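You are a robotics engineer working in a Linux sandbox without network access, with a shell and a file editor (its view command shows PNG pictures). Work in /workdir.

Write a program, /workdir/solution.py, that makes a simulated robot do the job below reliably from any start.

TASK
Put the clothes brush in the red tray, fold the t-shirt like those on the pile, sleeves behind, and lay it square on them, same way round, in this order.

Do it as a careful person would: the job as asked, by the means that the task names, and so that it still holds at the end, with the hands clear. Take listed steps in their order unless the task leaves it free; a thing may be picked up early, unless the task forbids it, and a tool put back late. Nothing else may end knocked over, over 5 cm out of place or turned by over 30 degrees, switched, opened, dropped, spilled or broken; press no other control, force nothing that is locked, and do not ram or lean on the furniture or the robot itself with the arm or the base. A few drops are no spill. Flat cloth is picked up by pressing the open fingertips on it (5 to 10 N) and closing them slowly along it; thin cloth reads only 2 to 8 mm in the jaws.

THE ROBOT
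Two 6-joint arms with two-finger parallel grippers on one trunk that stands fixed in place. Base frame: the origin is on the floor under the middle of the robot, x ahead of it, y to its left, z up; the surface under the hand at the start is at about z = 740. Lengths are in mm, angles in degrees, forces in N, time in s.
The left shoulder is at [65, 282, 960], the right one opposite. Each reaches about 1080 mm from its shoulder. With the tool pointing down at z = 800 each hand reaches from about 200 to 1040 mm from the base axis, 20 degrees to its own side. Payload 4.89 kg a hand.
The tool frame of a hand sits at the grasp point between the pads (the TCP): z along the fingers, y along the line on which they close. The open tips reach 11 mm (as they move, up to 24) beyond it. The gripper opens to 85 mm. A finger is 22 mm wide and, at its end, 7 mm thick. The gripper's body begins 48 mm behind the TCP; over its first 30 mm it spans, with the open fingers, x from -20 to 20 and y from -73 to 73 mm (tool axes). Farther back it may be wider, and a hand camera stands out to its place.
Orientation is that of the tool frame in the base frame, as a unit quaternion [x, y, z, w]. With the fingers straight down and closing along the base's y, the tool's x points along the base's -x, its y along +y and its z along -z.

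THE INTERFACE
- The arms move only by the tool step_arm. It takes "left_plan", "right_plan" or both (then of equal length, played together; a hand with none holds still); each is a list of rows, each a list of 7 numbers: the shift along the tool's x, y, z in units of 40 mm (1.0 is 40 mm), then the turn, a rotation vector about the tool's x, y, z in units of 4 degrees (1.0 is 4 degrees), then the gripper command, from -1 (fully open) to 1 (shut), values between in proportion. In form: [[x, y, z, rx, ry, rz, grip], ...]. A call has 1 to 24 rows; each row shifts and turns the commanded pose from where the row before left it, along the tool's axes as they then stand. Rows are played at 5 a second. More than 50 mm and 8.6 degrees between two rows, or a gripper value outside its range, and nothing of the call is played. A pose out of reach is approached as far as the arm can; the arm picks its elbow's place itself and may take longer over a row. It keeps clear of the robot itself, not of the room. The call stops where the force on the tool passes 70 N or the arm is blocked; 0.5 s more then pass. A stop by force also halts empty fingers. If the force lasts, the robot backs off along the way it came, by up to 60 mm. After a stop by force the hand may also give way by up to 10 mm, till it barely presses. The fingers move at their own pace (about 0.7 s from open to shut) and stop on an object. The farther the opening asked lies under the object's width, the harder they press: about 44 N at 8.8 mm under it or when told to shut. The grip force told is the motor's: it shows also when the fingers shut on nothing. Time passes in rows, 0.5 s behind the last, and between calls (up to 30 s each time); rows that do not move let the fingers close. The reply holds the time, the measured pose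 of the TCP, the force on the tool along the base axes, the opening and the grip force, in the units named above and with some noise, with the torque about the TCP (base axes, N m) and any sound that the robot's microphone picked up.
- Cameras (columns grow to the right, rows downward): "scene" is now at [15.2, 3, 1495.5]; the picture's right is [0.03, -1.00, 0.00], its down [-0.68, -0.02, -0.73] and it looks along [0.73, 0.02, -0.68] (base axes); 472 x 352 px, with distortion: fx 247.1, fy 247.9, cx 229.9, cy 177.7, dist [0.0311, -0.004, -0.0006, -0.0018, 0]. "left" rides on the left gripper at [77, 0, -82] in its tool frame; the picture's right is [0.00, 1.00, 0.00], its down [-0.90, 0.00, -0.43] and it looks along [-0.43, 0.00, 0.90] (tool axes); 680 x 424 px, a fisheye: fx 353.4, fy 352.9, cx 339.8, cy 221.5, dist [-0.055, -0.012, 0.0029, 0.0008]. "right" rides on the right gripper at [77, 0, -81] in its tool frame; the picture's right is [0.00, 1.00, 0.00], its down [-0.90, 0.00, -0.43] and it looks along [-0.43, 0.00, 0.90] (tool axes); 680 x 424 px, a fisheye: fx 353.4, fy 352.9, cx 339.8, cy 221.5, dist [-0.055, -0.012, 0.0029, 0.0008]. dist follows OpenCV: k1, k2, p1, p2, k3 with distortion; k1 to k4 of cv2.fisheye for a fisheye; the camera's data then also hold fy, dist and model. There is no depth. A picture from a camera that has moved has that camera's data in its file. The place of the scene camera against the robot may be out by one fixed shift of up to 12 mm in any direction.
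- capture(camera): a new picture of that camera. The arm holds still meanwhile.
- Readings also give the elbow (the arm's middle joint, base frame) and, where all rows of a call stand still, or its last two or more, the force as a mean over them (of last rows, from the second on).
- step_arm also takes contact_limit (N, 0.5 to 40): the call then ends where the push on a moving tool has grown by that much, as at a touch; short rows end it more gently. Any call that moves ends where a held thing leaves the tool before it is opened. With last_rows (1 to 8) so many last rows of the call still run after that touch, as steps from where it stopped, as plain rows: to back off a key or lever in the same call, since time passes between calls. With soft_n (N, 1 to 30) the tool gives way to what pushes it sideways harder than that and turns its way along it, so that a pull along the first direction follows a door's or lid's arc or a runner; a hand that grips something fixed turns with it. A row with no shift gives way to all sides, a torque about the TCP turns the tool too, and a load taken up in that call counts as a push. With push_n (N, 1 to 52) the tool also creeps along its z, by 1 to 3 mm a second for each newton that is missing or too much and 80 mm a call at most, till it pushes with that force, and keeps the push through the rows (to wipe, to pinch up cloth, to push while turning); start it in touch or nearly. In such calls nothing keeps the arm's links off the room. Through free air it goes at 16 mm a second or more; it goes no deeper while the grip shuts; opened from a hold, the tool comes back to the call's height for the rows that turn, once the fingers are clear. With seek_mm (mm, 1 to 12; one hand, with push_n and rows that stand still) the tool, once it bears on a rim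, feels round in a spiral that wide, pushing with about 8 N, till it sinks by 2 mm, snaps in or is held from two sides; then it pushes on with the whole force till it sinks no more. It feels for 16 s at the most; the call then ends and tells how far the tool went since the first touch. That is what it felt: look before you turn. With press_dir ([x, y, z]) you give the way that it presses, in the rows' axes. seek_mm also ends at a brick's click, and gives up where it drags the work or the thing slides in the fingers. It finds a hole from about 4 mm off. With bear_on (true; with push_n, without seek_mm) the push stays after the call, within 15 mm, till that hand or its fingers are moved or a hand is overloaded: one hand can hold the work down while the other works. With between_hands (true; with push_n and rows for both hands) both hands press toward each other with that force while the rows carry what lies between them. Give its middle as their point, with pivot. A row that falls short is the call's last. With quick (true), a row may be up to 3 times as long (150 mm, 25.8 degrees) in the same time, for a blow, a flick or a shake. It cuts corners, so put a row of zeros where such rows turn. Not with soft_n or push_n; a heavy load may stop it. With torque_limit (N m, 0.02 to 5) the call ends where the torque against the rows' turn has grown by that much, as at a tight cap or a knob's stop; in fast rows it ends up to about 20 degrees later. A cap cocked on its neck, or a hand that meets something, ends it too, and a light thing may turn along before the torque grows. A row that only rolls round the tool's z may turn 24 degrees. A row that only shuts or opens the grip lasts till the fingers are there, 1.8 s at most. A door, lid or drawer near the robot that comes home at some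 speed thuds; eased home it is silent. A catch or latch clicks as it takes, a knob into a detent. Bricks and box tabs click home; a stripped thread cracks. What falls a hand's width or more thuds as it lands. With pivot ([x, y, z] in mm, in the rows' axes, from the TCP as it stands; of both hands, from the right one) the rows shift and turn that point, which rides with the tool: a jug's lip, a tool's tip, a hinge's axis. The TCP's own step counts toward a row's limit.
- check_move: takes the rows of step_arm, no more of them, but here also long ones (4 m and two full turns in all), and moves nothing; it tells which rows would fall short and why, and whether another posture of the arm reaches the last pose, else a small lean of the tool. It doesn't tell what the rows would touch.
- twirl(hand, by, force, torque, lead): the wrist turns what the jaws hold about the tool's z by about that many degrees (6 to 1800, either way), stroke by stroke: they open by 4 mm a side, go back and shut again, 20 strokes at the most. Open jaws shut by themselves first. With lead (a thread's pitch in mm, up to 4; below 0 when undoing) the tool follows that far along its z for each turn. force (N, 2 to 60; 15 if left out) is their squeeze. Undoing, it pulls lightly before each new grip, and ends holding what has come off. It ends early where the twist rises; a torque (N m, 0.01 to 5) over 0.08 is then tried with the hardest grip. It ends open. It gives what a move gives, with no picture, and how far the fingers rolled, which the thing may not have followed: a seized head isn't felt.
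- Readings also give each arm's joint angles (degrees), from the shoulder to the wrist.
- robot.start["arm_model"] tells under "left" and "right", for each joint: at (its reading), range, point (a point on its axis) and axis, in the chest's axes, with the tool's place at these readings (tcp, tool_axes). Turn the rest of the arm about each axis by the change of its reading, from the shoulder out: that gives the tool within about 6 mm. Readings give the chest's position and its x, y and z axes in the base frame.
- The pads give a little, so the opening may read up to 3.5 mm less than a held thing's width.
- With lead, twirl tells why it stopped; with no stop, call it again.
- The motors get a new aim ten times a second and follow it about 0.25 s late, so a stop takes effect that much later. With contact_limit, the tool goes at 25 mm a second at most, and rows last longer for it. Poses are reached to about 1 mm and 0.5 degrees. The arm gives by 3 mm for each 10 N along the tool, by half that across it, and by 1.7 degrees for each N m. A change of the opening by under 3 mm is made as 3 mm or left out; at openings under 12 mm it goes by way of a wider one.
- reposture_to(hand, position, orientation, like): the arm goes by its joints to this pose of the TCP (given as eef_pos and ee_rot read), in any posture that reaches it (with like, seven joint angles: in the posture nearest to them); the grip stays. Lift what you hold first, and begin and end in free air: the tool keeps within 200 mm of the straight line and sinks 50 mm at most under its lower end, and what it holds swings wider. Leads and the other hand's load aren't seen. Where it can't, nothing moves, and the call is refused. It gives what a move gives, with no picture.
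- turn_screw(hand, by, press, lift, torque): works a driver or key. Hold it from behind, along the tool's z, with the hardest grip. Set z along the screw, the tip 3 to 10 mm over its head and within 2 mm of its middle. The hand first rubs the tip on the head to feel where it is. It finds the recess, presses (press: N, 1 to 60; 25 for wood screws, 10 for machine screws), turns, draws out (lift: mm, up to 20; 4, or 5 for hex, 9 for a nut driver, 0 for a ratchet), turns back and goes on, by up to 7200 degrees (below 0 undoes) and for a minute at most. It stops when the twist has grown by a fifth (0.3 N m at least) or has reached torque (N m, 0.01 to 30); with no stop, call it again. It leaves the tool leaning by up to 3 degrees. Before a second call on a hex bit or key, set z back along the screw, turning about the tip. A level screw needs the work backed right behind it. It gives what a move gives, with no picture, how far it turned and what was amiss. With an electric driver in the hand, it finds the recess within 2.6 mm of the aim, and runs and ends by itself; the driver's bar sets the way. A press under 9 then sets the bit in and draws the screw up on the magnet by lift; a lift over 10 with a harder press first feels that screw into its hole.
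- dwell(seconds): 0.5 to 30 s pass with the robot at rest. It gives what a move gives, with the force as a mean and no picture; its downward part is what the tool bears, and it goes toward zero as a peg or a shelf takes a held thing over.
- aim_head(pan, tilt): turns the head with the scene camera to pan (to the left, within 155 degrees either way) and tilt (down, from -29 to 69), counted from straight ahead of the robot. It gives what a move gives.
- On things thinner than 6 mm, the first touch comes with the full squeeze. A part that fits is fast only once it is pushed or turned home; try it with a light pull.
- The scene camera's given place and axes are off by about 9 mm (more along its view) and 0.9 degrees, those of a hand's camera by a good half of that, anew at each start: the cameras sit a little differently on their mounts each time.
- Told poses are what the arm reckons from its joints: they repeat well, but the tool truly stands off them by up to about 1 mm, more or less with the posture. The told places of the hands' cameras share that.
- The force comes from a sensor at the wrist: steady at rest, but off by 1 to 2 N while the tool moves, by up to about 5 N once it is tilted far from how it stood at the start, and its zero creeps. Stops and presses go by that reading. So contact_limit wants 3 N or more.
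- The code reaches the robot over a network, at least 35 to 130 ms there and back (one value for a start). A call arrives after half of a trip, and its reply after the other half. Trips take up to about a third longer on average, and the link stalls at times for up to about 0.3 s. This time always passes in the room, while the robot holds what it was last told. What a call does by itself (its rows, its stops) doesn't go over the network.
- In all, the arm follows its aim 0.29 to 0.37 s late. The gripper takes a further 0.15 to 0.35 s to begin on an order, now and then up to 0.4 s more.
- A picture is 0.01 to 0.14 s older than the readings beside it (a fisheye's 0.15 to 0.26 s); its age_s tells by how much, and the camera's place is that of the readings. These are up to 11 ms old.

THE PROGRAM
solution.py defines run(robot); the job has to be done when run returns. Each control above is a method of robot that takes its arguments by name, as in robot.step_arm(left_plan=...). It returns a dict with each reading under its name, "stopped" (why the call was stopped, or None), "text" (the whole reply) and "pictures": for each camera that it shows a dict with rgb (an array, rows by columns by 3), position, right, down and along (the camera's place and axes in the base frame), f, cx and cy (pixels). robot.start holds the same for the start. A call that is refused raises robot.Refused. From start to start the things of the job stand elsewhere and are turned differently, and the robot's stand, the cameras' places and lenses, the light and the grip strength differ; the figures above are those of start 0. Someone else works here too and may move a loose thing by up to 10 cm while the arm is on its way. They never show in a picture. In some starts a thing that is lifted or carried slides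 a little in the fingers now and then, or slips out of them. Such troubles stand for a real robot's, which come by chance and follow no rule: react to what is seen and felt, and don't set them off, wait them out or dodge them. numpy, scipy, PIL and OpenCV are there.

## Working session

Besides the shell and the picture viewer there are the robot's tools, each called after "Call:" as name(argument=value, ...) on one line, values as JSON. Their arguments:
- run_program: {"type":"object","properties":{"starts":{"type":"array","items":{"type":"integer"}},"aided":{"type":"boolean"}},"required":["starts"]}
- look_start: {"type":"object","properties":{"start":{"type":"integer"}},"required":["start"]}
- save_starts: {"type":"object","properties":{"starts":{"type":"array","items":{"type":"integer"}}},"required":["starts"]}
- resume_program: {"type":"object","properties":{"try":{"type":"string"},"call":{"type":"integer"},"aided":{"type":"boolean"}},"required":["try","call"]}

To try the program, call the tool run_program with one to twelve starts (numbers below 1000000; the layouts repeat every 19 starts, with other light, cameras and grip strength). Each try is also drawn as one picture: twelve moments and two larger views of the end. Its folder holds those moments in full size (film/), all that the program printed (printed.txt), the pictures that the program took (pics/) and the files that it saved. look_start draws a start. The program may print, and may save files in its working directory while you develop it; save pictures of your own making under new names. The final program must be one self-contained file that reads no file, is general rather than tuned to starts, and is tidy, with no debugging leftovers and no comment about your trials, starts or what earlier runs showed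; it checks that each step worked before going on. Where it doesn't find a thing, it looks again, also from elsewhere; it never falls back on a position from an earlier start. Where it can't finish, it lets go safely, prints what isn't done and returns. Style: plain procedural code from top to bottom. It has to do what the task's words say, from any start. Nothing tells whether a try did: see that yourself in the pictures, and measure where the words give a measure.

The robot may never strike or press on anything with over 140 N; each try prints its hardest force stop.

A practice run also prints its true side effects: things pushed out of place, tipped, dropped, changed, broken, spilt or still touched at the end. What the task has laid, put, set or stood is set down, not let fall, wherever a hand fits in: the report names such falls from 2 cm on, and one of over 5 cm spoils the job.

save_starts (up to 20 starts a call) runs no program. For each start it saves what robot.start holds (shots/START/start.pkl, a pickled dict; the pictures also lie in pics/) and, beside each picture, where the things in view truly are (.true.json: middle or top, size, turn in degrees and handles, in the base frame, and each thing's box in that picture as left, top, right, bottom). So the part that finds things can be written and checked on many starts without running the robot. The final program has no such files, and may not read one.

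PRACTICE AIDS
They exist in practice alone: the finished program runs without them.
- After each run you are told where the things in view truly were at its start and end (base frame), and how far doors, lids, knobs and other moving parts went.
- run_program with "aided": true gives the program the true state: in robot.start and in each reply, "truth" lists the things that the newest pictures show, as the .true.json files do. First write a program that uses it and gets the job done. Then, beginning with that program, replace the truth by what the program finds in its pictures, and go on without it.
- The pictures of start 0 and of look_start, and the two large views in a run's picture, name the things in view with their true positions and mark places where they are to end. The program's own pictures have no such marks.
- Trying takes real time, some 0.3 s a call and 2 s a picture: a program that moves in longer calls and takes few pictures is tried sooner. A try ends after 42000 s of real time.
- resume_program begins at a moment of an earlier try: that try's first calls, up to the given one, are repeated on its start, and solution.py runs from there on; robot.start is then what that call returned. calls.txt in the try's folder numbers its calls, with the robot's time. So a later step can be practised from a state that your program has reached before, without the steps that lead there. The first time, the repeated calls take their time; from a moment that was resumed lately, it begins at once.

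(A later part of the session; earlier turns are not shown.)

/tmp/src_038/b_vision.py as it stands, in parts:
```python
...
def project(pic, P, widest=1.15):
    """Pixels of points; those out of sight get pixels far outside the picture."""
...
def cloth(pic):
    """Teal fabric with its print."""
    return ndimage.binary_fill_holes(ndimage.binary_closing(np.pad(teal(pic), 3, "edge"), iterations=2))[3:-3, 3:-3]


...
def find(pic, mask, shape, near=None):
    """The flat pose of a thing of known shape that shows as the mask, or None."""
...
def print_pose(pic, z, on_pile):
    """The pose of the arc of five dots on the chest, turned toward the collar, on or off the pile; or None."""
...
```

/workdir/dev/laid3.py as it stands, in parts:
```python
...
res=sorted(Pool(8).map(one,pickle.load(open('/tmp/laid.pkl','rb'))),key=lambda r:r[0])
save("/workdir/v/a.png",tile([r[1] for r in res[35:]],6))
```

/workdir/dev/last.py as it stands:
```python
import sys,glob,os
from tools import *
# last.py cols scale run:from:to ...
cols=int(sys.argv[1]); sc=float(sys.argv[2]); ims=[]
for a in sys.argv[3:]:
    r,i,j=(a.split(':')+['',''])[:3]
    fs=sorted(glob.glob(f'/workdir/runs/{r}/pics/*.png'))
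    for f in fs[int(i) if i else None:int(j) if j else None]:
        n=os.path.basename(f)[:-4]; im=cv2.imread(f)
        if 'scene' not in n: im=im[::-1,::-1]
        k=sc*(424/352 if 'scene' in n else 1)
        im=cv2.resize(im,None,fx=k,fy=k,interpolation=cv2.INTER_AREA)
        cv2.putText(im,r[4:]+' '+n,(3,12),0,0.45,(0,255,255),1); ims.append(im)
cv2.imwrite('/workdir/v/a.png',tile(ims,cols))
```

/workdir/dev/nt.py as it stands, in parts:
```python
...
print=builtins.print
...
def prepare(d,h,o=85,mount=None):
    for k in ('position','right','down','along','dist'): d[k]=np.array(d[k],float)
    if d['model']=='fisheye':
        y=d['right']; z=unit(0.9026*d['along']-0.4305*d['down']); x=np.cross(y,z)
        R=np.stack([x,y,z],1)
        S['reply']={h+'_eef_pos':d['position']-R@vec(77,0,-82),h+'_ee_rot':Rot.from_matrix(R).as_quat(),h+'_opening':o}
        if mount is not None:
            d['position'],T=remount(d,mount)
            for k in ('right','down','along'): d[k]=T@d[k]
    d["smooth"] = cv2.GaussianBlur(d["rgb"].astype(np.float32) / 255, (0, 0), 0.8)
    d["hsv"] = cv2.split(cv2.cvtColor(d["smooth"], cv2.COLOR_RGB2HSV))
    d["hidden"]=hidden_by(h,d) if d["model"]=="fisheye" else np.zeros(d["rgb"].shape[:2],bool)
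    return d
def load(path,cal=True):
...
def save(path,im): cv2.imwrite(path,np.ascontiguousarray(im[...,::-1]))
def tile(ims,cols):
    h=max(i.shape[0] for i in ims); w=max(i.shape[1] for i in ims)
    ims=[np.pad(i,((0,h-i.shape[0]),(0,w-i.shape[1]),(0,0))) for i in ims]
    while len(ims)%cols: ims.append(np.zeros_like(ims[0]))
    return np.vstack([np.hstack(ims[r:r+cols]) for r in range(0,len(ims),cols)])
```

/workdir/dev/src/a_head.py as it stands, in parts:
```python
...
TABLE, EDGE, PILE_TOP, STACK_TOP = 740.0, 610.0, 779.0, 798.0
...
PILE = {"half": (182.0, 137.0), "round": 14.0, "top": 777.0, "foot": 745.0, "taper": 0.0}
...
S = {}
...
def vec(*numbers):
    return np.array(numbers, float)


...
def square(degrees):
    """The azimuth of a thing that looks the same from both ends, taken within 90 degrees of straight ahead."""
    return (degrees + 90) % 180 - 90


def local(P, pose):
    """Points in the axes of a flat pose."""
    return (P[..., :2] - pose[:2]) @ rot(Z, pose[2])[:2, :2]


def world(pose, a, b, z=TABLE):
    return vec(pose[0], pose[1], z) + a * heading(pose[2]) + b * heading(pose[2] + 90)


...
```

View /workdir/runs/040_start205/film.png

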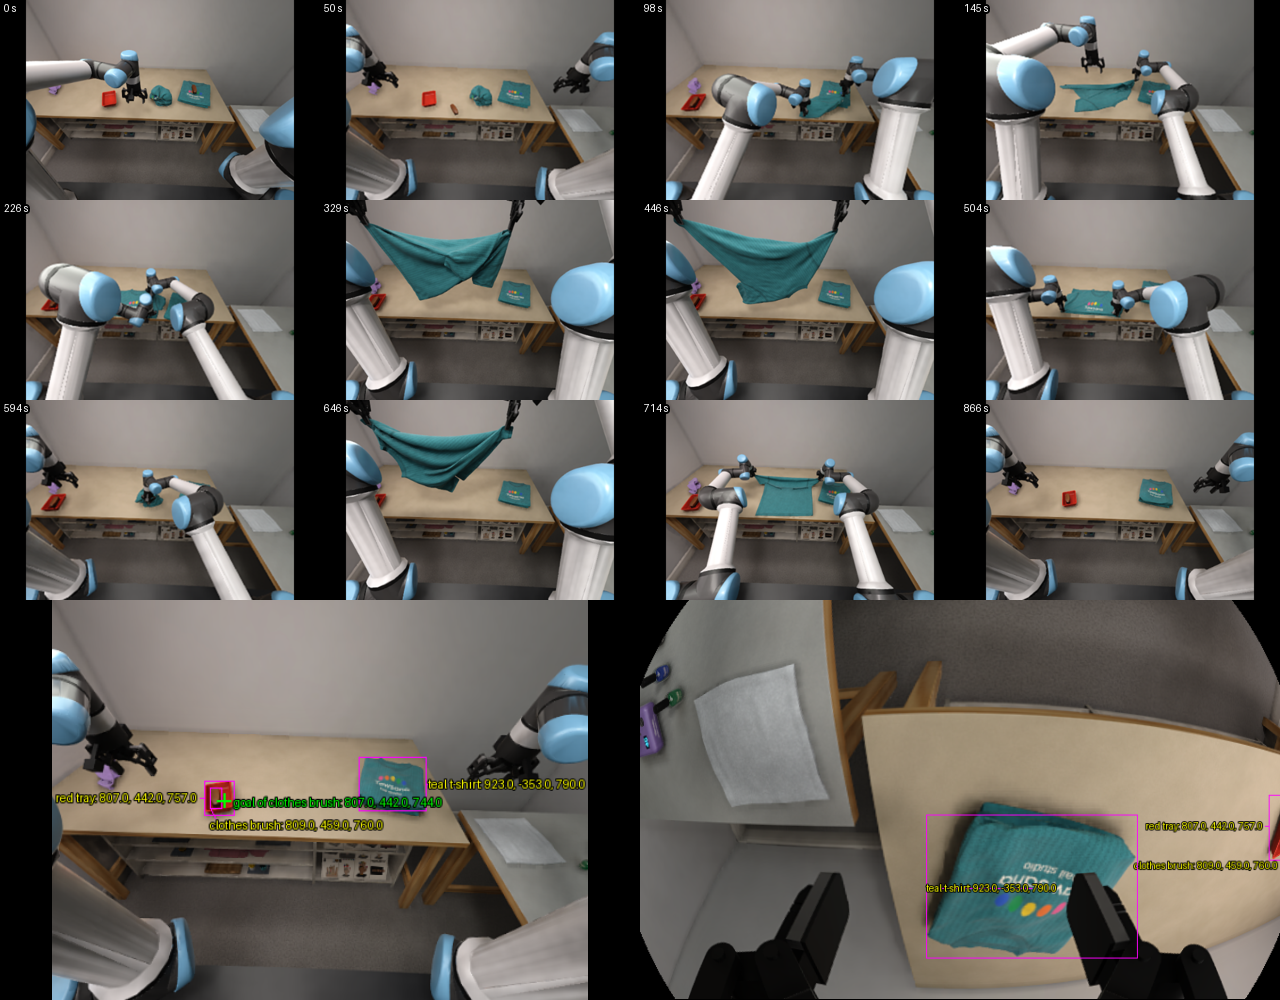

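```bash
cd /workdir/dev; cat > stack2.py <<'EOF'
import sys
from nt import *
# stack2.py run ...  plan views (final builds): the bare pile just before folding, and the stack at the check
def pics(r,cam): return sorted(glob.glob(f'/workdir/runs/{r}/pics/*_{cam}.png'))
ims=[]
for r in sys.argv[1:]:
    calls=open(f'/workdir/runs/{r}/calls.txt').read()
    fs=pics(r,'right')
    # the check picture is the last but one (or earlier) taken with the pile fetched
    cand=[]
    for f in fs[::-1][:8]:
        d=json.load(open(f[:-4]+'.json')); cand.append((f,np.array(d['position'])))
    S.pop('pile',None)
    k=None
    for i in range(len(cand)-1):
        if np.linalg.norm(cand[i][1]-cand[i+1][1])<45 and cand[i][1][0]<700: k=i; break
    if k is None: k=1
    after,before=load(cand[k][0]),load(cand[k+1][0])
    pose=find(before,cloth(before),PILE,vec(725,-230,0))
    print(r,os.path.basename(cand[k+1][0]),os.path.basename(cand[k][0]),pose.round(1))
    for pic,z in ((before,777),(after,795)):
        mm=1.0
        A,B=np.meshgrid(np.arange(230,-230,-mm),np.arange(200,-200,-mm),indexing='ij')
        uv=project(pic,world(pose,A[...,None],B[...,None],z)).astype(np.float32)
        im=cv2.remap(pic['rgb'],uv[...,0],uv[...,1],cv2.INTER_CUBIC)
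        im=np.clip(im*1.3,0,255).astype(np.uint8)
        px=lambda a,b:(int((200-b)/mm),int((230-a)/mm))
        cv2.rectangle(im,px(186,143),px(-186,-143),(255,255,0),1)
        cv2.rectangle(im,px(211,168),px(-211,-168),(255,0,0),1)
        cv2.putText(im,f'{r} z={z:.0f} cam {local(pic["position"],pose).round()}',(3,12),0,0.45,(0,0,255),1)
        ims.append(im)
ims=ims[1::2] if os.environ.get('ONLY') else ims
save('/workdir/v/a.png',tile(ims,3 if os.environ.get('ONLY') else 4))
EOF
ONLY=1 python3 stack2.py 040_start200 040_start201 040_start202 040_start203 040_start204 040_start205
```

```text
040_start200 145_right.png 167_right.png [ 731.8 -284.2   16.2]
040_start201 129_right.png 152_right.png [ 739.  -285.3    8.8]
040_start202 130_right.png 152_right.png [ 726.5 -293.9   12.7]
040_start203 128_right.png 151_right.png [ 722.8 -262.4    7.3]
040_start204 156_right.png 178_right.png [ 735.9 -281.5    9.2]
040_start205 381_right.png 400_right.png [ 728.9 -220.   -16.9]
```

View /workdir/v/a.png

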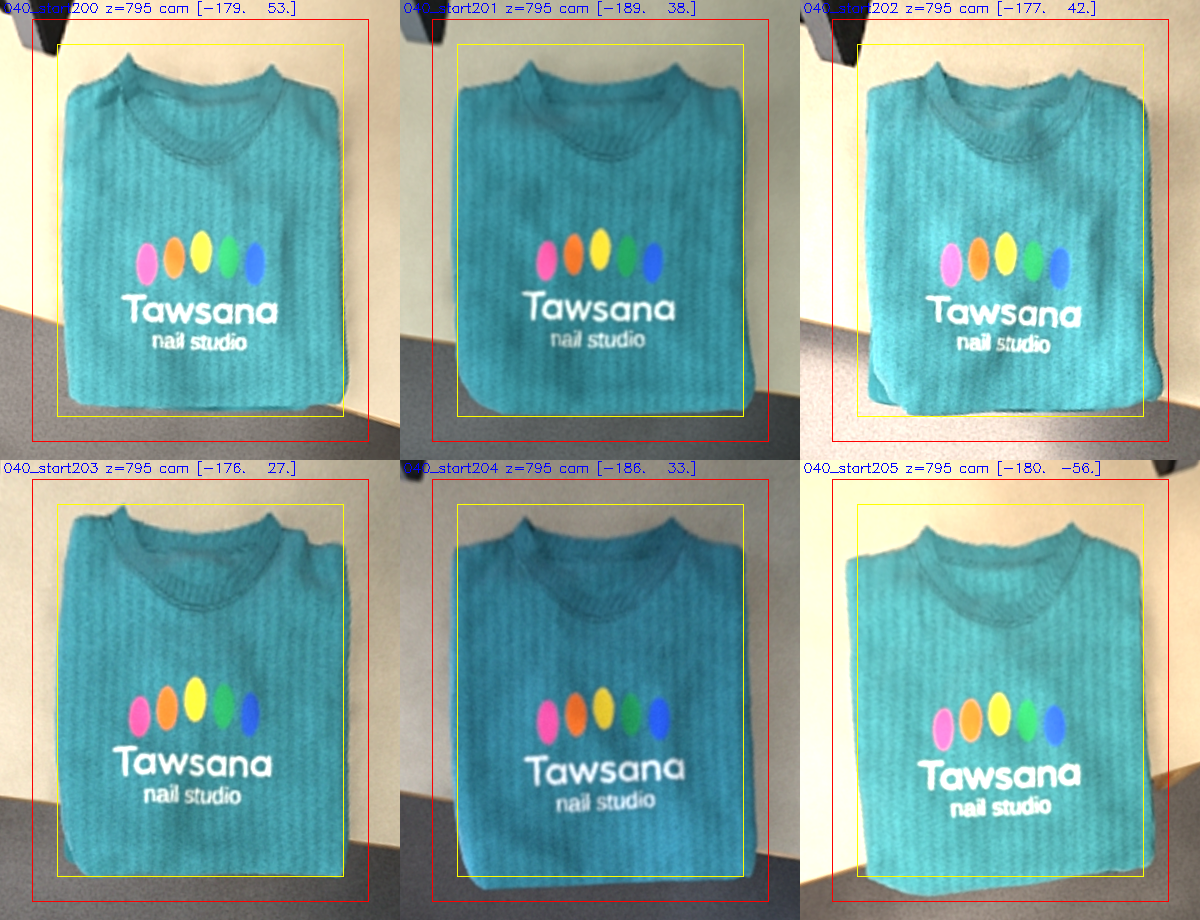

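```bash
cd /workdir/dev; cat > stack3.py <<'EOF'
import sys
from nt import *
# stack3.py run ...  plan view of the last right-hand picture, and the last left-hand picture
ims=[]
for r in sys.argv[1:]:
    f=sorted(glob.glob(f'/workdir/runs/{r}/pics/*_right.png'))[-1]
    pic=load(f)
    pose=find(pic,cloth(pic),{**PILE,'top':790.0},vec(880,-350,0))
    pose[2]=square(pose[2])
    print(r,os.path.basename(f),pose.round(1))
    mm=1.0
    A,B=np.meshgrid(np.arange(230,-230,-mm),np.arange(200,-200,-mm),indexing='ij')
    uv=project(pic,world(pose,A[...,None],B[...,None],793)).astype(np.float32)
    im=cv2.remap(pic['rgb'],uv[...,0],uv[...,1],cv2.INTER_CUBIC)
    im=np.clip(im*1.3,0,255).astype(np.uint8)
    px=lambda a,b:(int((200-b)/mm),int((230-a)/mm))
    cv2.rectangle(im,px(186,143),px(-186,-143),(255,255,0),1)
    cv2.putText(im,f'{r} cam {local(pic["position"],pose).round()}',(3,12),0,0.45,(0,0,255),1)
    t=cv2.imread(sorted(glob.glob(f'/workdir/runs/{r}/pics/*_left.png'))[-1])[::-1,::-1,::-1]
    t=t[90:290,140:540]
    ims.append(np.vstack([im,t]))
save('/workdir/v/a.png',tile(ims,3))
EOF
python3 stack3.py 040_start200 040_start201 040_start202 040_start203 040_start204 040_start205
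```

```text
040_start200 180_right.png [ 909.5 -318.2   19. ]
040_start201 164_right.png [ 883.8 -372.6   13. ]
040_start202 165_right.png [ 924.8 -378.6   16. ]
040_start203 163_right.png [ 859.3 -390.3    8.9]
040_start204 190_right.png [ 898.4 -404.6   12.8]
040_start205 412_right.png [ 948.6 -366.9  -13.3]
```

View /workdir/v/a.png

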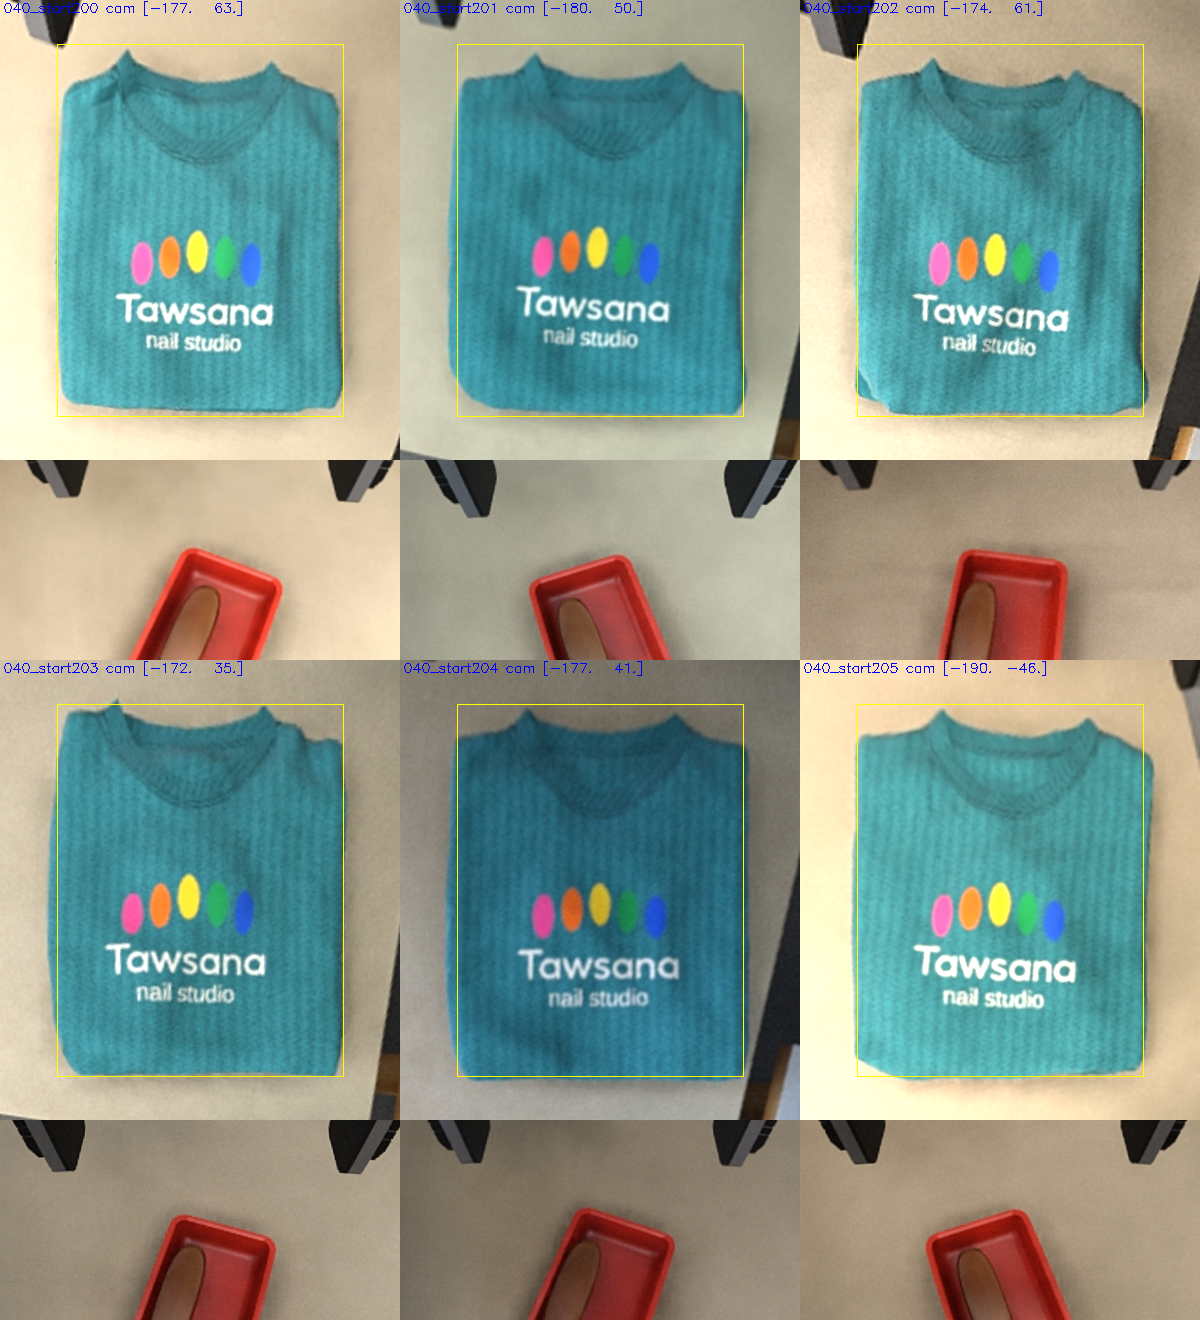

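Call:
run_program(starts=[206,207,208,209,210,211])

```text
start 206: the program ran to its end; ended at 330 s after 163 calls; force stops 0; side effects: none; picture: runs/041_start206/film.png
truly, at the start (base frame, mm): clothes brush middle [931.0, -347.0, 795.0], turned -63.0 degrees; tee caddy top [815.0, 425.0, 744.0], turned -76.0 degrees; teal t-shirt middle [847.0, -29.0, 784.0], its own corners (two of the hem, then the upper outer ends) [[855.0, -122.0, 743.0], [829.0, -18.0, 742.0], [972.0, -109.0, 752.0], [788.0, -97.0, 741.0]], the middle of its top edge [879.0, 81.0, 744.0], 12% lying open
truly, at the end (base frame, mm): clothes brush middle [816.0, 441.0, 760.0], turned -77.0 degrees; tee caddy top [817.0, 426.0, 744.0], turned -76.0 degrees; teal t-shirt middle [916.0, -371.0, 788.0], its own corners (two of the hem, then the upper outer ends) [[1049.0, -319.0, 781.0], [1062.0, -402.0, 781.0], [945.0, -314.0, 789.0], [995.0, -403.0, 780.0]], the middle of its top edge [1099.0, -337.0, 781.0], 31% lying open; red tray middle [817.0, 426.0, 757.0], turned -76.0 degrees
The shirt lies folded on the pile: 5 mm off centre, 1 degrees askew, edges up to 12 mm out.
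Done.

start 207: the program ran to its end; ended at 677 s after 298 calls; force stops 0; side effects: none; picture: runs/041_start207/film.png
truly, at the start (base frame, mm): clothes brush middle [912.0, -358.0, 795.0], turned -68.0 degrees; tee caddy top [829.0, 437.0, 744.0], turned -92.0 degrees; teal t-shirt middle [893.0, -12.0, 784.0], its own corners (two of the hem, then the upper outer ends) [[885.0, 82.0, 743.0], [911.0, -23.0, 742.0], [767.0, 68.0, 752.0], [952.0, 57.0, 741.0]], the middle of its top edge [861.0, -121.0, 744.0], 12% lying open; red tray middle [829.0, 437.0, 757.0], turned -92.0 degrees
truly, at the end (base frame, mm): clothes brush middle [830.0, 450.0, 760.0], turned -92.0 degrees; tee caddy top [829.0, 438.0, 744.0], turned -92.0 degrees; teal t-shirt middle [909.0, -378.0, 791.0], its own corners (two of the hem, then the upper outer ends) [[1032.0, -310.0, 781.0], [1052.0, -384.0, 782.0], [942.0, -323.0, 799.0], [948.0, -408.0, 780.0]], the middle of its top edge [1060.0, -330.0, 792.0], 27% lying open; red tray middle [829.0, 438.0, 757.0], turned -92.0 degrees
The cross fold is off: 347 mm long, 0 degrees askew, hem -2 mm out.
The shirt isn't done yet: the shirt doesn't hang by its sleeves.
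The shirt isn't done yet: the shirt doesn't hang by its sleeves.
The shirt lies folded on the pile: 4 mm off centre, 0 degrees askew, edges up to 6 mm out.
Done.

start 208: the program ran to its end; ended at 296 s after 150 calls; force stops 0; side effects: none; picture: runs/041_start208/film.png
truly, at the start (base frame, mm): clothes brush middle [851.0, -396.0, 795.0], turned -85.0 degrees; tee caddy top [785.0, 425.0, 744.0], turned -116.0 degrees; teal t-shirt middle [893.0, -12.0, 784.0], its own corners (two of the hem, then the upper outer ends) [[885.0, 82.0, 743.0], [911.0, -23.0, 742.0], [767.0, 68.0, 752.0], [952.0, 57.0, 741.0]], the middle of its top edge [861.0, -121.0, 744.0], 12% lying open; red tray middle [785.0, 425.0, 757.0], turned -116.0 degrees
truly, at the end (base frame, mm): clothes brush middle [793.0, 442.0, 760.0], turned -115.0 degrees; tee caddy top [784.0, 425.0, 744.0], turned -116.0 degrees; teal t-shirt middle [834.0, -414.0, 789.0], its own corners (two of the hem, then the upper outer ends) [[978.0, -400.0, 781.0], [972.0, -478.0, 781.0], [885.0, -364.0, 792.0], [883.0, -464.0, 780.0]], the middle of its top edge [1011.0, -436.0, 781.0], 28% lying open; red tray middle [784.0, 425.0, 757.0], turned -116.0 degrees; folded teal t-shirt middle [861.0, -418.0, 769.0], turned -97.0 degrees; folded teal t-shirt middle [856.0, -415.0, 750.0], turned -99.0 degrees
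The shirt lies folded on the pile: 5 mm off centre, 1 degrees askew, edges up to 4 mm out.
Done.

start 209: the program ran to its end; ended at 334 s after 170 calls; force stops 0; side effects: none; picture: runs/041_start209/film.png
truly, at the start (base frame, mm): clothes brush middle [912.0, -353.0, 795.0], turned -80.0 degrees; tee caddy top [804.0, 438.0, 744.0], turned -97.0 degrees; teal t-shirt middle [847.0, -29.0, 784.0], its own corners (two of the hem, then the upper outer ends) [[855.0, -122.0, 743.0], [829.0, -18.0, 742.0], [972.0, -109.0, 752.0], [788.0, -97.0, 741.0]], the middle of its top edge [879.0, 81.0, 744.0], 12% lying open; red tray middle [804.0, 438.0, 757.0], turned -97.0 degrees; face cloth middle [638.0, -803.0, 743.0], its own corners [[740.0, -681.0, 744.0], [523.0, -698.0, 743.0], [539.0, -917.0, 743.0], [756.0, -900.0, 743.0]], 100% lying open; brush cap middle [520.0, -960.0, 779.0], turned 180.0 degrees
truly, at the end (base frame, mm): clothes brush middle [804.0, 441.0, 760.0], turned -96.0 degrees; tee caddy top [802.0, 434.0, 744.0], turned -96.0 degrees; teal t-shirt middle [901.0, -367.0, 791.0], its own corners (two of the hem, then the upper outer ends) [[962.0, -414.0, 781.0], [1047.0, -438.0, 781.0], [940.0, -337.0, 797.0], [951.0, -406.0, 780.0]], the middle of its top edge [1089.0, -357.0, 781.0], 29% lying open; red tray middle [802.0, 434.0, 757.0], turned -96.0 degrees
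Looking for the brush again: the brush isn't in the hand.
The shirt lies folded on the pile: 5 mm off centre, -0 degrees askew, edges up to 9 mm out.
Done.

start 210: the program ran to its end; ended at 418 s after 200 calls; force stops 0; side effects: none; picture: runs/041_start210/film.png
truly, at the start (base frame, mm): clothes brush middle [908.0, -323.0, 795.0], turned -82.0 degrees; tee caddy top [840.0, 418.0, 744.0], turned -109.0 degrees; teal t-shirt middle [847.0, -28.0, 784.0], its own corners (two of the hem, then the upper outer ends) [[855.0, -122.0, 743.0], [829.0, -18.0, 742.0], [973.0, -109.0, 752.0], [788.0, -97.0, 741.0]], the middle of its top edge [879.0, 81.0, 744.0], 12% lying open; red tray middle [840.0, 418.0, 757.0], turned -109.0 degrees
truly, at the end (base frame, mm): clothes brush middle [846.0, 421.0, 764.0], turned 75.0 degrees; tee caddy top [840.0, 416.0, 744.0], turned -108.0 degrees; teal t-shirt middle [896.0, -343.0, 789.0], its own corners (two of the hem, then the upper outer ends) [[1033.0, -343.0, 781.0], [1047.0, -433.0, 786.0], [935.0, -296.0, 790.0], [942.0, -398.0, 780.0]], the middle of its top edge [1072.0, -367.0, 782.0], 29% lying open; red tray middle [840.0, 416.0, 757.0], turned -108.0 degrees
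Looking for the brush again: the brush isn't in the hand.
The shirt lies folded on the pile: 3 mm off centre, -1 degrees askew, edges up to 6 mm out.
Done.

start 211: the program ran to its end; ended at 313 s after 156 calls; force stops 0; side effects: none; picture: runs/041_start211/film.png
truly, at the start (base frame, mm): clothes brush middle [912.0, -307.0, 795.0], turned -80.0 degrees; tee caddy top [822.0, 452.0, 744.0], turned -73.0 degrees; teal t-shirt middle [893.0, -12.0, 784.0], its own corners (two of the hem, then the upper outer ends) [[885.0, 82.0, 743.0], [911.0, -23.0, 742.0], [767.0, 68.0, 752.0], [952.0, 57.0, 741.0]], the middle of its top edge [861.0, -121.0, 744.0], 12% lying open; red tray middle [822.0, 452.0, 757.0], turned -73.0 degrees
truly, at the end (base frame, mm): clothes brush middle [817.0, 465.0, 760.0], turned -72.0 degrees; tee caddy top [821.0, 449.0, 744.0], turned -73.0 degrees; teal t-shirt middle [886.0, -324.0, 790.0], its own corners (two of the hem, then the upper outer ends) [[977.0, -325.0, 782.0], [1012.0, -370.0, 781.0], [939.0, -283.0, 798.0], [954.0, -352.0, 780.0]], the middle of its top edge [1079.0, -339.0, 781.0], 30% lying open; red tray middle [821.0, 449.0, 757.0], turned -73.0 degrees
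Looking for the brush again: the brush isn't in the hand.
The shirt lies folded on the pile: 5 mm off centre, -2 degrees askew, edges up to 13 mm out.
Done.
```

```bash
cd /workdir/dev; cmp ../solution.py final_040.py && echo same; R="041_start206 041_start207 041_start208 041_start209 041_start210 041_start211"; ONLY=1 python3 stack2.py $R; cp ../v/a.png ../v/b.png; python3 stack3.py $R
```

```text
same
041_start206 144_right.png 166_right.png [ 732.8 -259.6   10.4]
041_start207 292_right.png 312_right.png [ 732.4 -261.7    7.2]
041_start208 130_right.png 153_right.png [ 735.7 -236.    -9.5]
041_start209 152_right.png 174_right.png [ 735.5 -219.3   -3.9]
041_start210 185_right.png 206_right.png [ 732.1 -229.3   -7.6]
041_start211 138_right.png 160_right.png [ 720.8 -250.2   -4.1]
041_start206 179_right.png [ 936.2 -365.9   12.7]
041_start207 324_right.png [ 925.4 -378.5   10.1]
041_start208 166_right.png [ 861.2 -420.    -7.2]
041_start209 186_right.png [ 921.3 -370.6    0.8]
041_start210 218_right.png [ 914.1 -342.5   -4.6]
041_start211 173_right.png [ 895.7 -332.7   -0.6]
```

View /workdir/v/b.png

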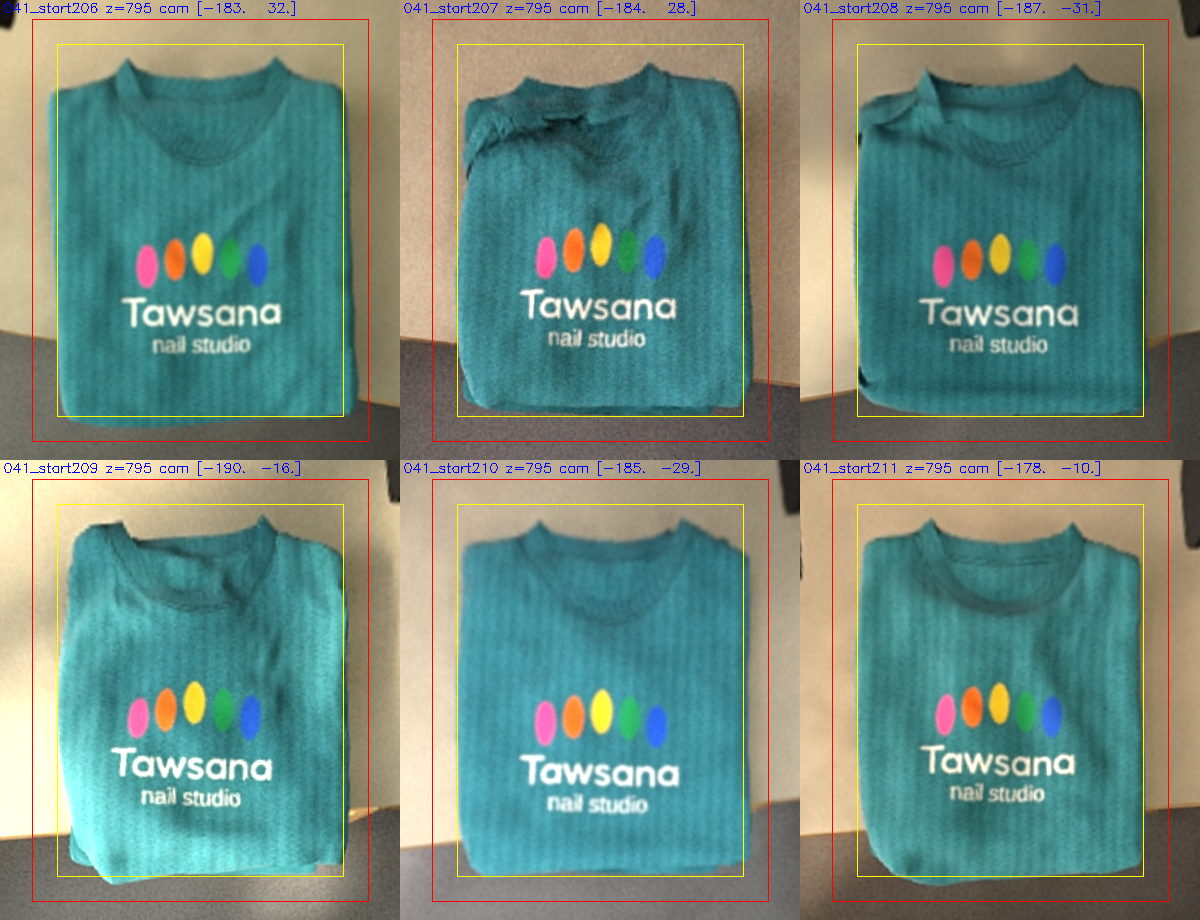

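View /workdir/v/a.png

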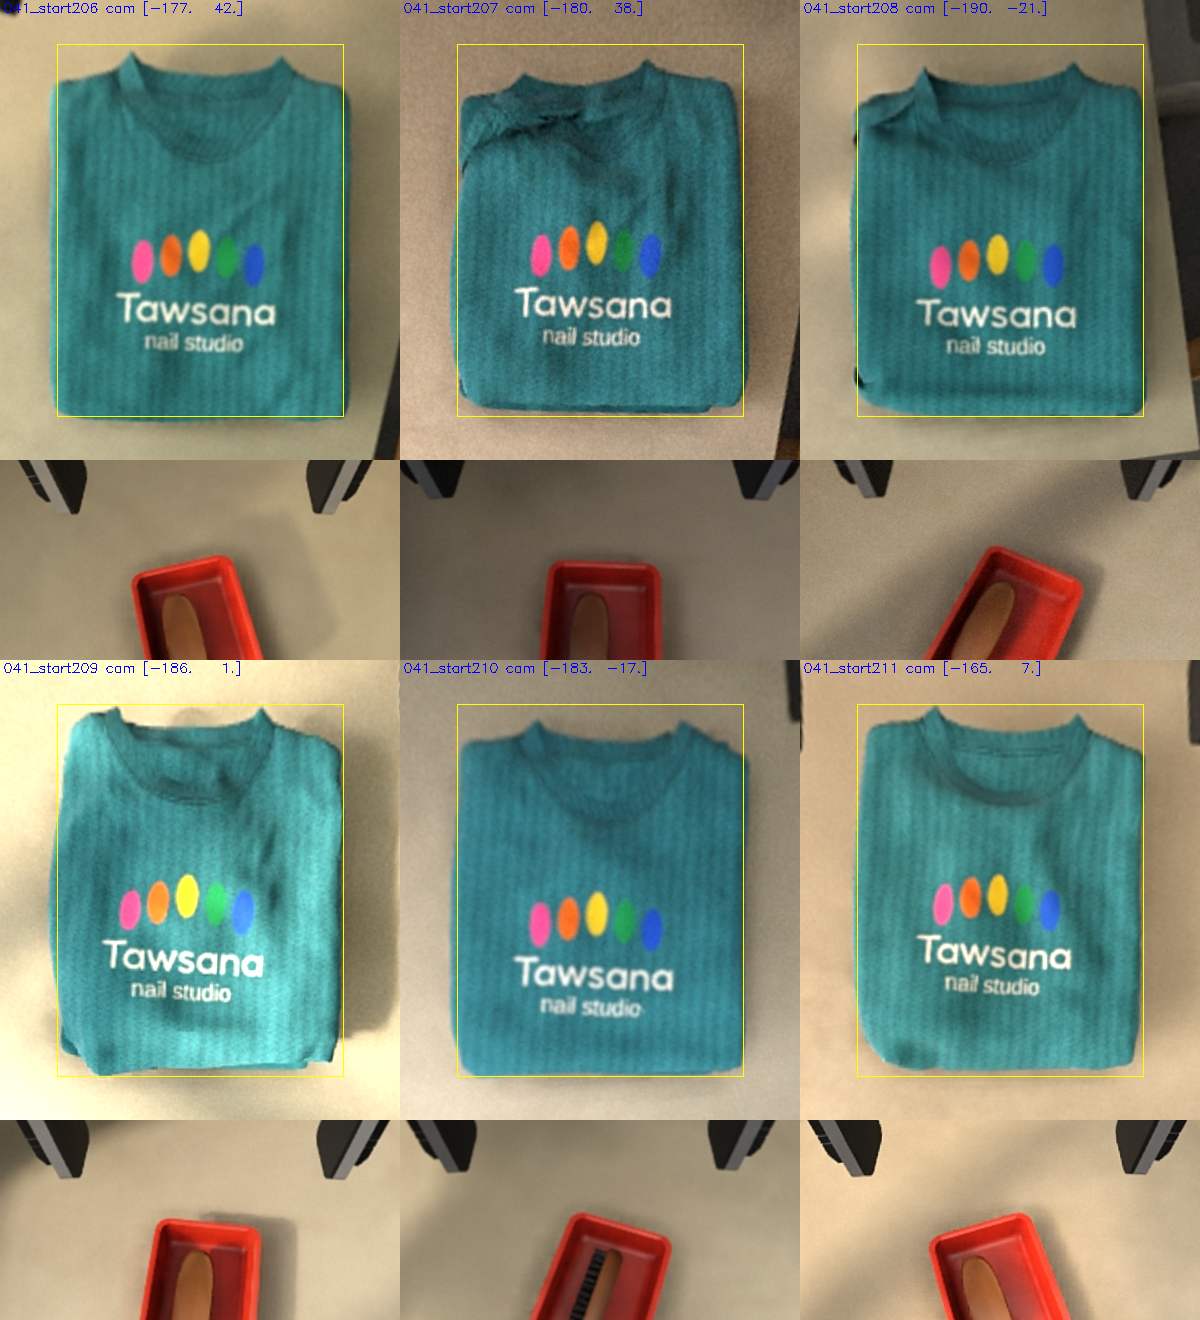

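```bash
cd /workdir/dev; ls ../runs/041_start207/pics/*.png | tail -22 | xargs -n1 basename | tr '\n' ' '; python3 last.py 3 0.72 041_start207:-17:-5; cp ../v/a.png ../v/b.png; ls ../runs/041_start210/pics/*.png | head -30 | xargs -n1 basename | tr '\n' ' '; python3 last.py 3 0.6 041_start210:16:25; sed -n 30,75p ../runs/041_start210/calls.txt | cut -c1-200
```

```text
232_right.png 237_scene.png 239_left.png 243_scene.png 246_left.png 249_right.png 254_scene.png 256_left.png 260_scene.png 263_left.png 269_scene.png 271_scene.png 274_left.png 275_right.png 284_left.png 287_right.png 292_right.png 312_right.png 324_right.png 327_left.png 334_left.png 337_left.png 000_left.png 000_right.png 000_scene.png 002_right.png 004_right.png 007_right.png 009_right.png 012_right.png 014_right.png 016_right.png 019_right.png 021_left.png 023_left.png 026_left.png 028_left.png 030_left.png 033_left.png 035_left.png 037_right.png 046_right.png 059_left.png 071_left.png 073_scene.png 075_left.png 084_left.png 087_right.png 092_scene.png 094_left.png 099_scene.png 104_right.png 30 29.9 s capture
31 31.4 s step_arm
32 31.5 s capture
33 33.4 s step_arm
34 35.0 s step_arm
35 37.1 s step_arm
36 39.0 s step_arm
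37 41.0 s step_arm
38 42.2 s step_arm
39 42.2 s capture
40 43.6 s step_arm
41 45.2 s step_arm
42 47.2 s step_arm
43 49.0 s step_arm
44 53.5 s step_arm
45 55.5 s step_arm
46 57.4 s step_arm
47 59.5 s step_arm
48 61.2 s step_arm
49 61.3 s capture
50 63.8 s step_arm
51 65.3 s step_arm
52 67.4 s step_arm
53 69.1 s step_arm
54 71.5 s step_arm
55 74.5 s step_arm
56 76.3 s step_arm
57 77.7 s step_arm
58 77.7 s capture
59 80.2 s step_arm
60 80.2 s capture
61 82.8 s step_arm
62 82.9 s capture
63 85.7 s step_arm
64 87.2 s step_arm
65 88.8 s step_arm
66 91.5 s step_arm
67 94.4 s step_arm
68 96.4 s step_arm
69 96.5 s capture
70 98.6 s step_arm
71 98.7 s capture
72 100.5 s step_arm
73 108.3 s step_arm
74 111.2 s step_arm
75 111.3 s capture
```

View /workdir/v/b.png

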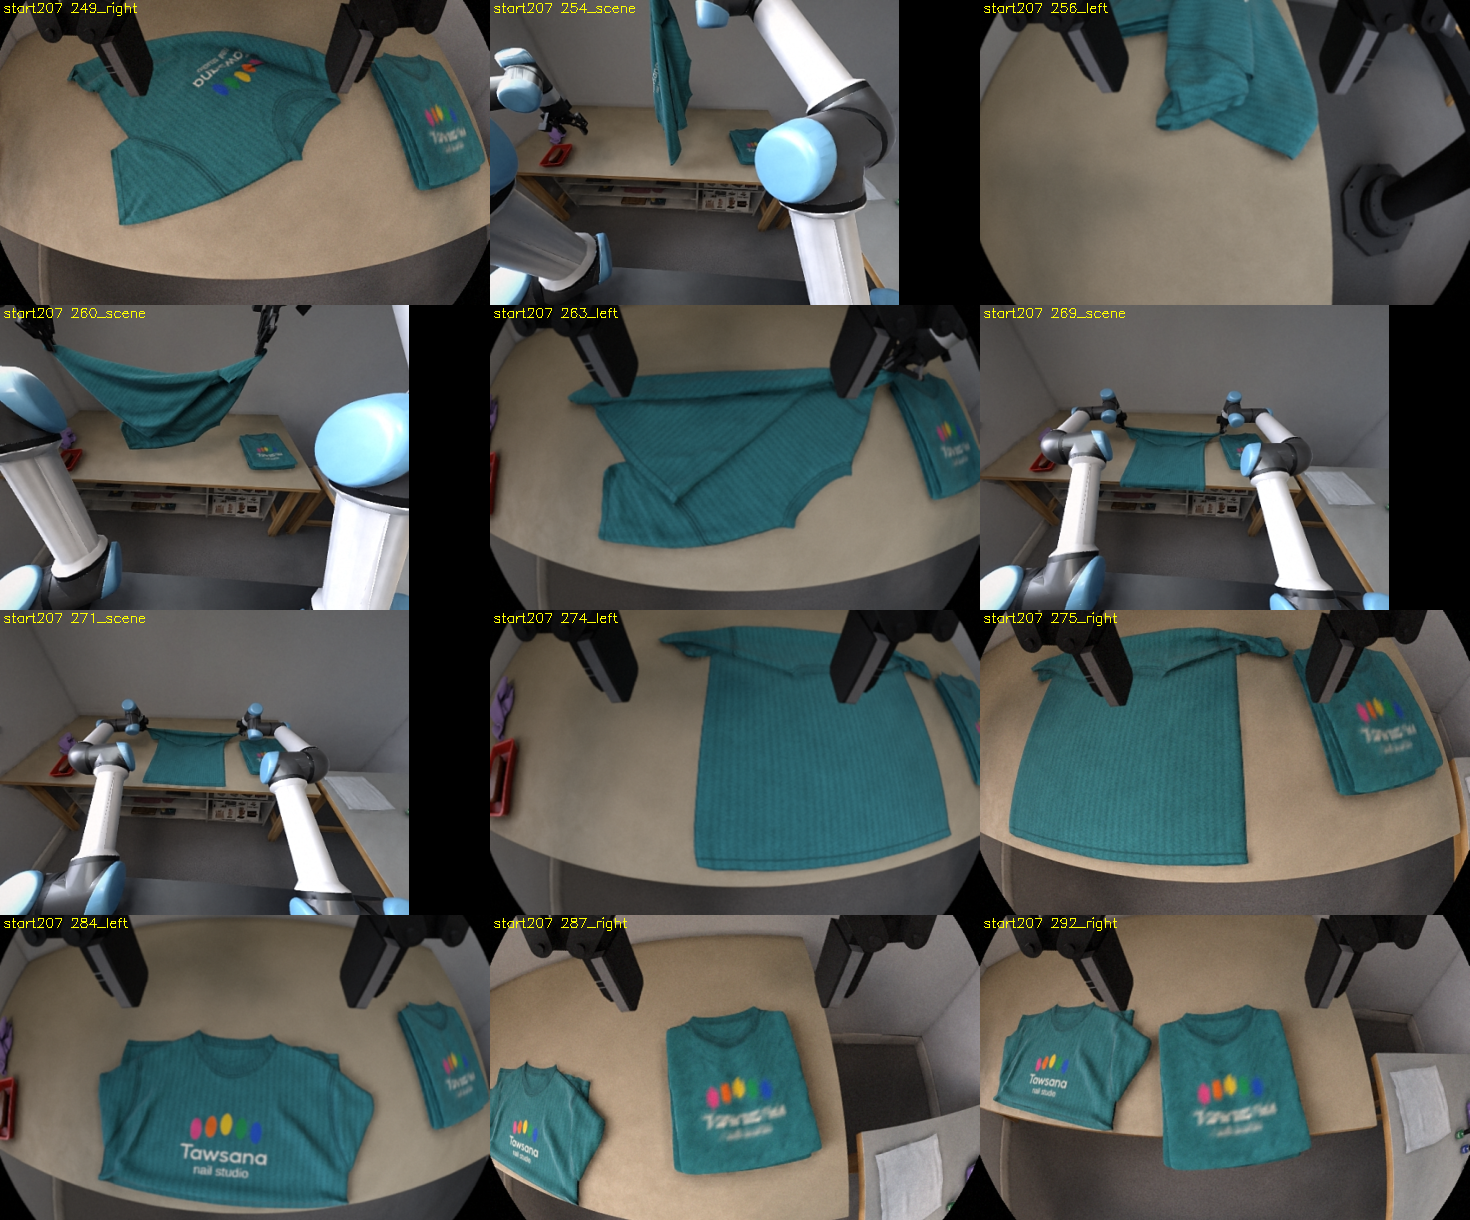

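View /workdir/v/a.png

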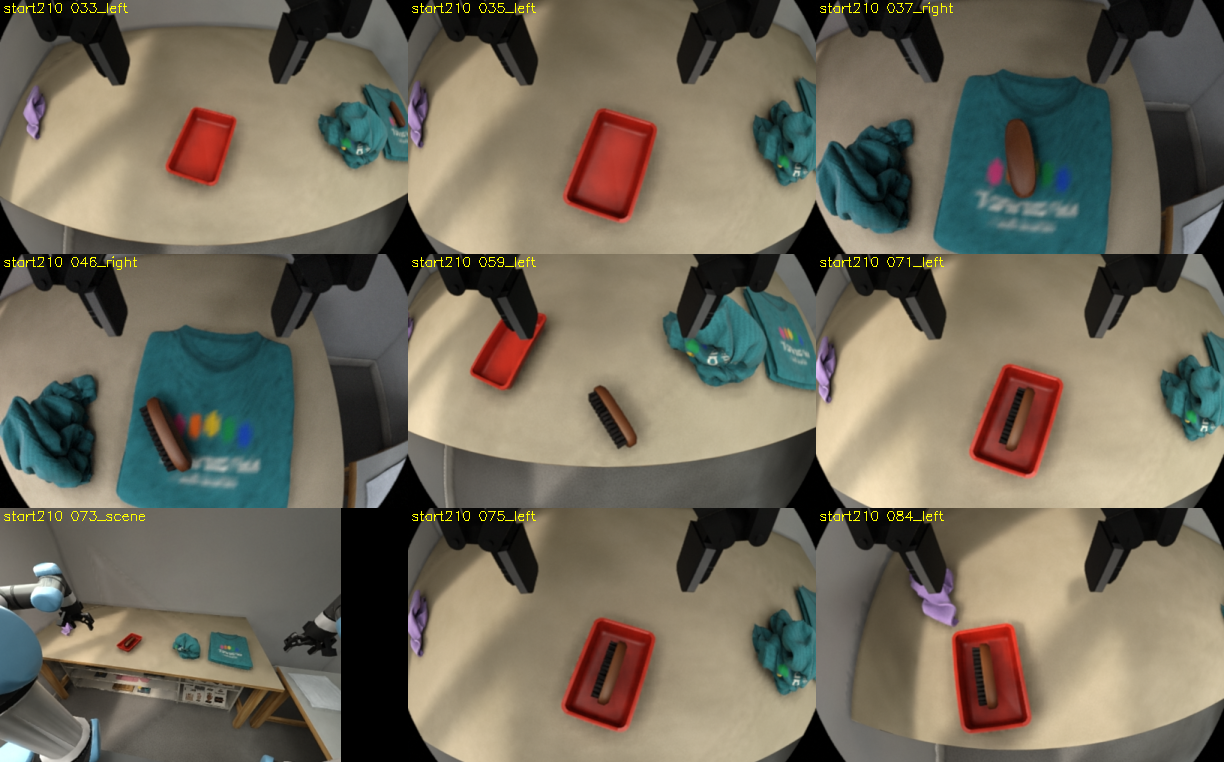

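```bash
cd /workdir/dev; cat > gal.py <<'EOF'
import sys,pickle
from nt import *
import builtins
def log(*a): pass
import nt; nt.log=log
out=[]
for run in sorted(glob.glob('/workdir/runs/03[2-9]_*')+glob.glob('/workdir/runs/04*')):
    fs=sorted(glob.glob(run+'/pics/*_right.png'))
    prev=None
    for f in fs:
        d=json.load(open(f[:-4]+'.json')); p=np.array(d['position']); n=int(os.path.basename(f)[:3])
        if prev is not None and n-prev[2]>12 and np.linalg.norm(p-prev[1])<60 and p[0]<640 and p[1]<-150 and p[2]>1200:
            pic=load(f); before=load(prev[0]); S.pop('pile',None)
            pose=find(before,cloth(before),PILE,vec(725,-230,0))
            if pose is not None:
                S['pile']=pose
                chest=print_pose(pic,STACK_TOP,True)
                out.append((os.path.basename(run),n,f,pose,chest))
                builtins.print(os.path.basename(run),n,pose.round(),None if chest is None else chest.round())
        prev=(f,p,n)
pickle.dump(out,open('stacks.pkl','wb'))
EOF
python3 gal.py 2>&1 | grep -v "dots" | tail -70
```

```text
032_start1 299 [ 733. -248.   -6.] [ 708. -241.   -8.]
032_start10 165 [ 731. -269.   16.] [ 706. -268.   16.]
032_start12 138 [ 732. -293.   13.] [ 700. -299.   14.]
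032_start16 226 [ 732. -274.   11.] [ 698. -278.    9.]
032_start7 239 [ 732. -271.    5.] [ 706. -269.    3.]
036_start28 154 [ 732. -228.   -8.] [ 705. -221.   -8.]
036_start30 148 [ 729. -275.    9.] [ 697. -274.    9.]
036_start32 151 [ 733. -263.    8.] [ 694. -267.   10.]
036_start33 163 [ 730. -264.    9.] [ 697. -262.   10.]
036_start36 146 [ 731. -258.    6.] [ 695. -254.    5.]
036_start37 149 [ 734. -232.  -10.] [ 702. -229.  -10.]
037_start102 533 [ 727. -276.    4.] [ 700. -279.    3.]
037_start103 145 [ 733. -241.    0.] [ 707. -245.   -3.]
037_start104 150 [ 728. -246.   -8.] [ 699. -241.   -8.]
037_start105 160 [ 731. -272.   16.] [ 701. -274.   13.]
037_start106 146 [ 734. -270.    9.] [ 707. -275.    9.]
038_start102 331 [ 731. -252.    5.] [ 710. -258.    3.]
038_start38 183 [ 732. -245.   -4.] [ 706. -241.   -9.]
038_start41 261 [ 730. -215.  -15.] [ 703. -208.  -17.]
038_start50 196 [ 733. -281.   13.] [ 710. -285.   10.]
039_start101 311 [ 732. -214.  -11.] [ 712. -206.  -12.]
039_start57 169 [ 730. -235.   -4.] [ 712. -222.   -3.]
039_start59 212 [ 737. -226.   -5.] [ 710. -217.   -9.]
039_start64 181 [ 734. -260.    4.] [ 703. -265.    3.]
039_start68 210 [ 732. -253.    8.] [ 702. -257.   10.]
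040_start200 167 [ 732. -284.   16.] [ 703. -293.   16.]
040_start201 152 [ 739. -285.    9.] [ 712. -289.    7.]
040_start202 152 [ 726. -294.   13.] [ 696. -306.   11.]
040_start203 151 [ 723. -262.    7.] [ 702. -259.    8.]
040_start204 178 [ 736. -281.    9.] [ 710. -288.   11.]
040_start205 160 [ 739. -231.  -17.] [ 704. -223.  -17.]
040_start205 400 [ 729. -220.  -17.] [ 698. -210.  -16.]
041_start206 166 [ 733. -260.   10.] [ 702. -267.   11.]
041_start207 312 [ 732. -262.    7.] [ 709. -265.    7.]
041_start208 153 [ 736. -236.  -10.] [ 705. -230.   -9.]
041_start209 174 [ 736. -219.   -4.] [ 714. -212.   -4.]
041_start210 206 [ 732. -229.   -8.] [ 702. -226.   -9.]
041_start211 160 [ 721. -250.   -4.] [ 699. -247.   -6.]
```

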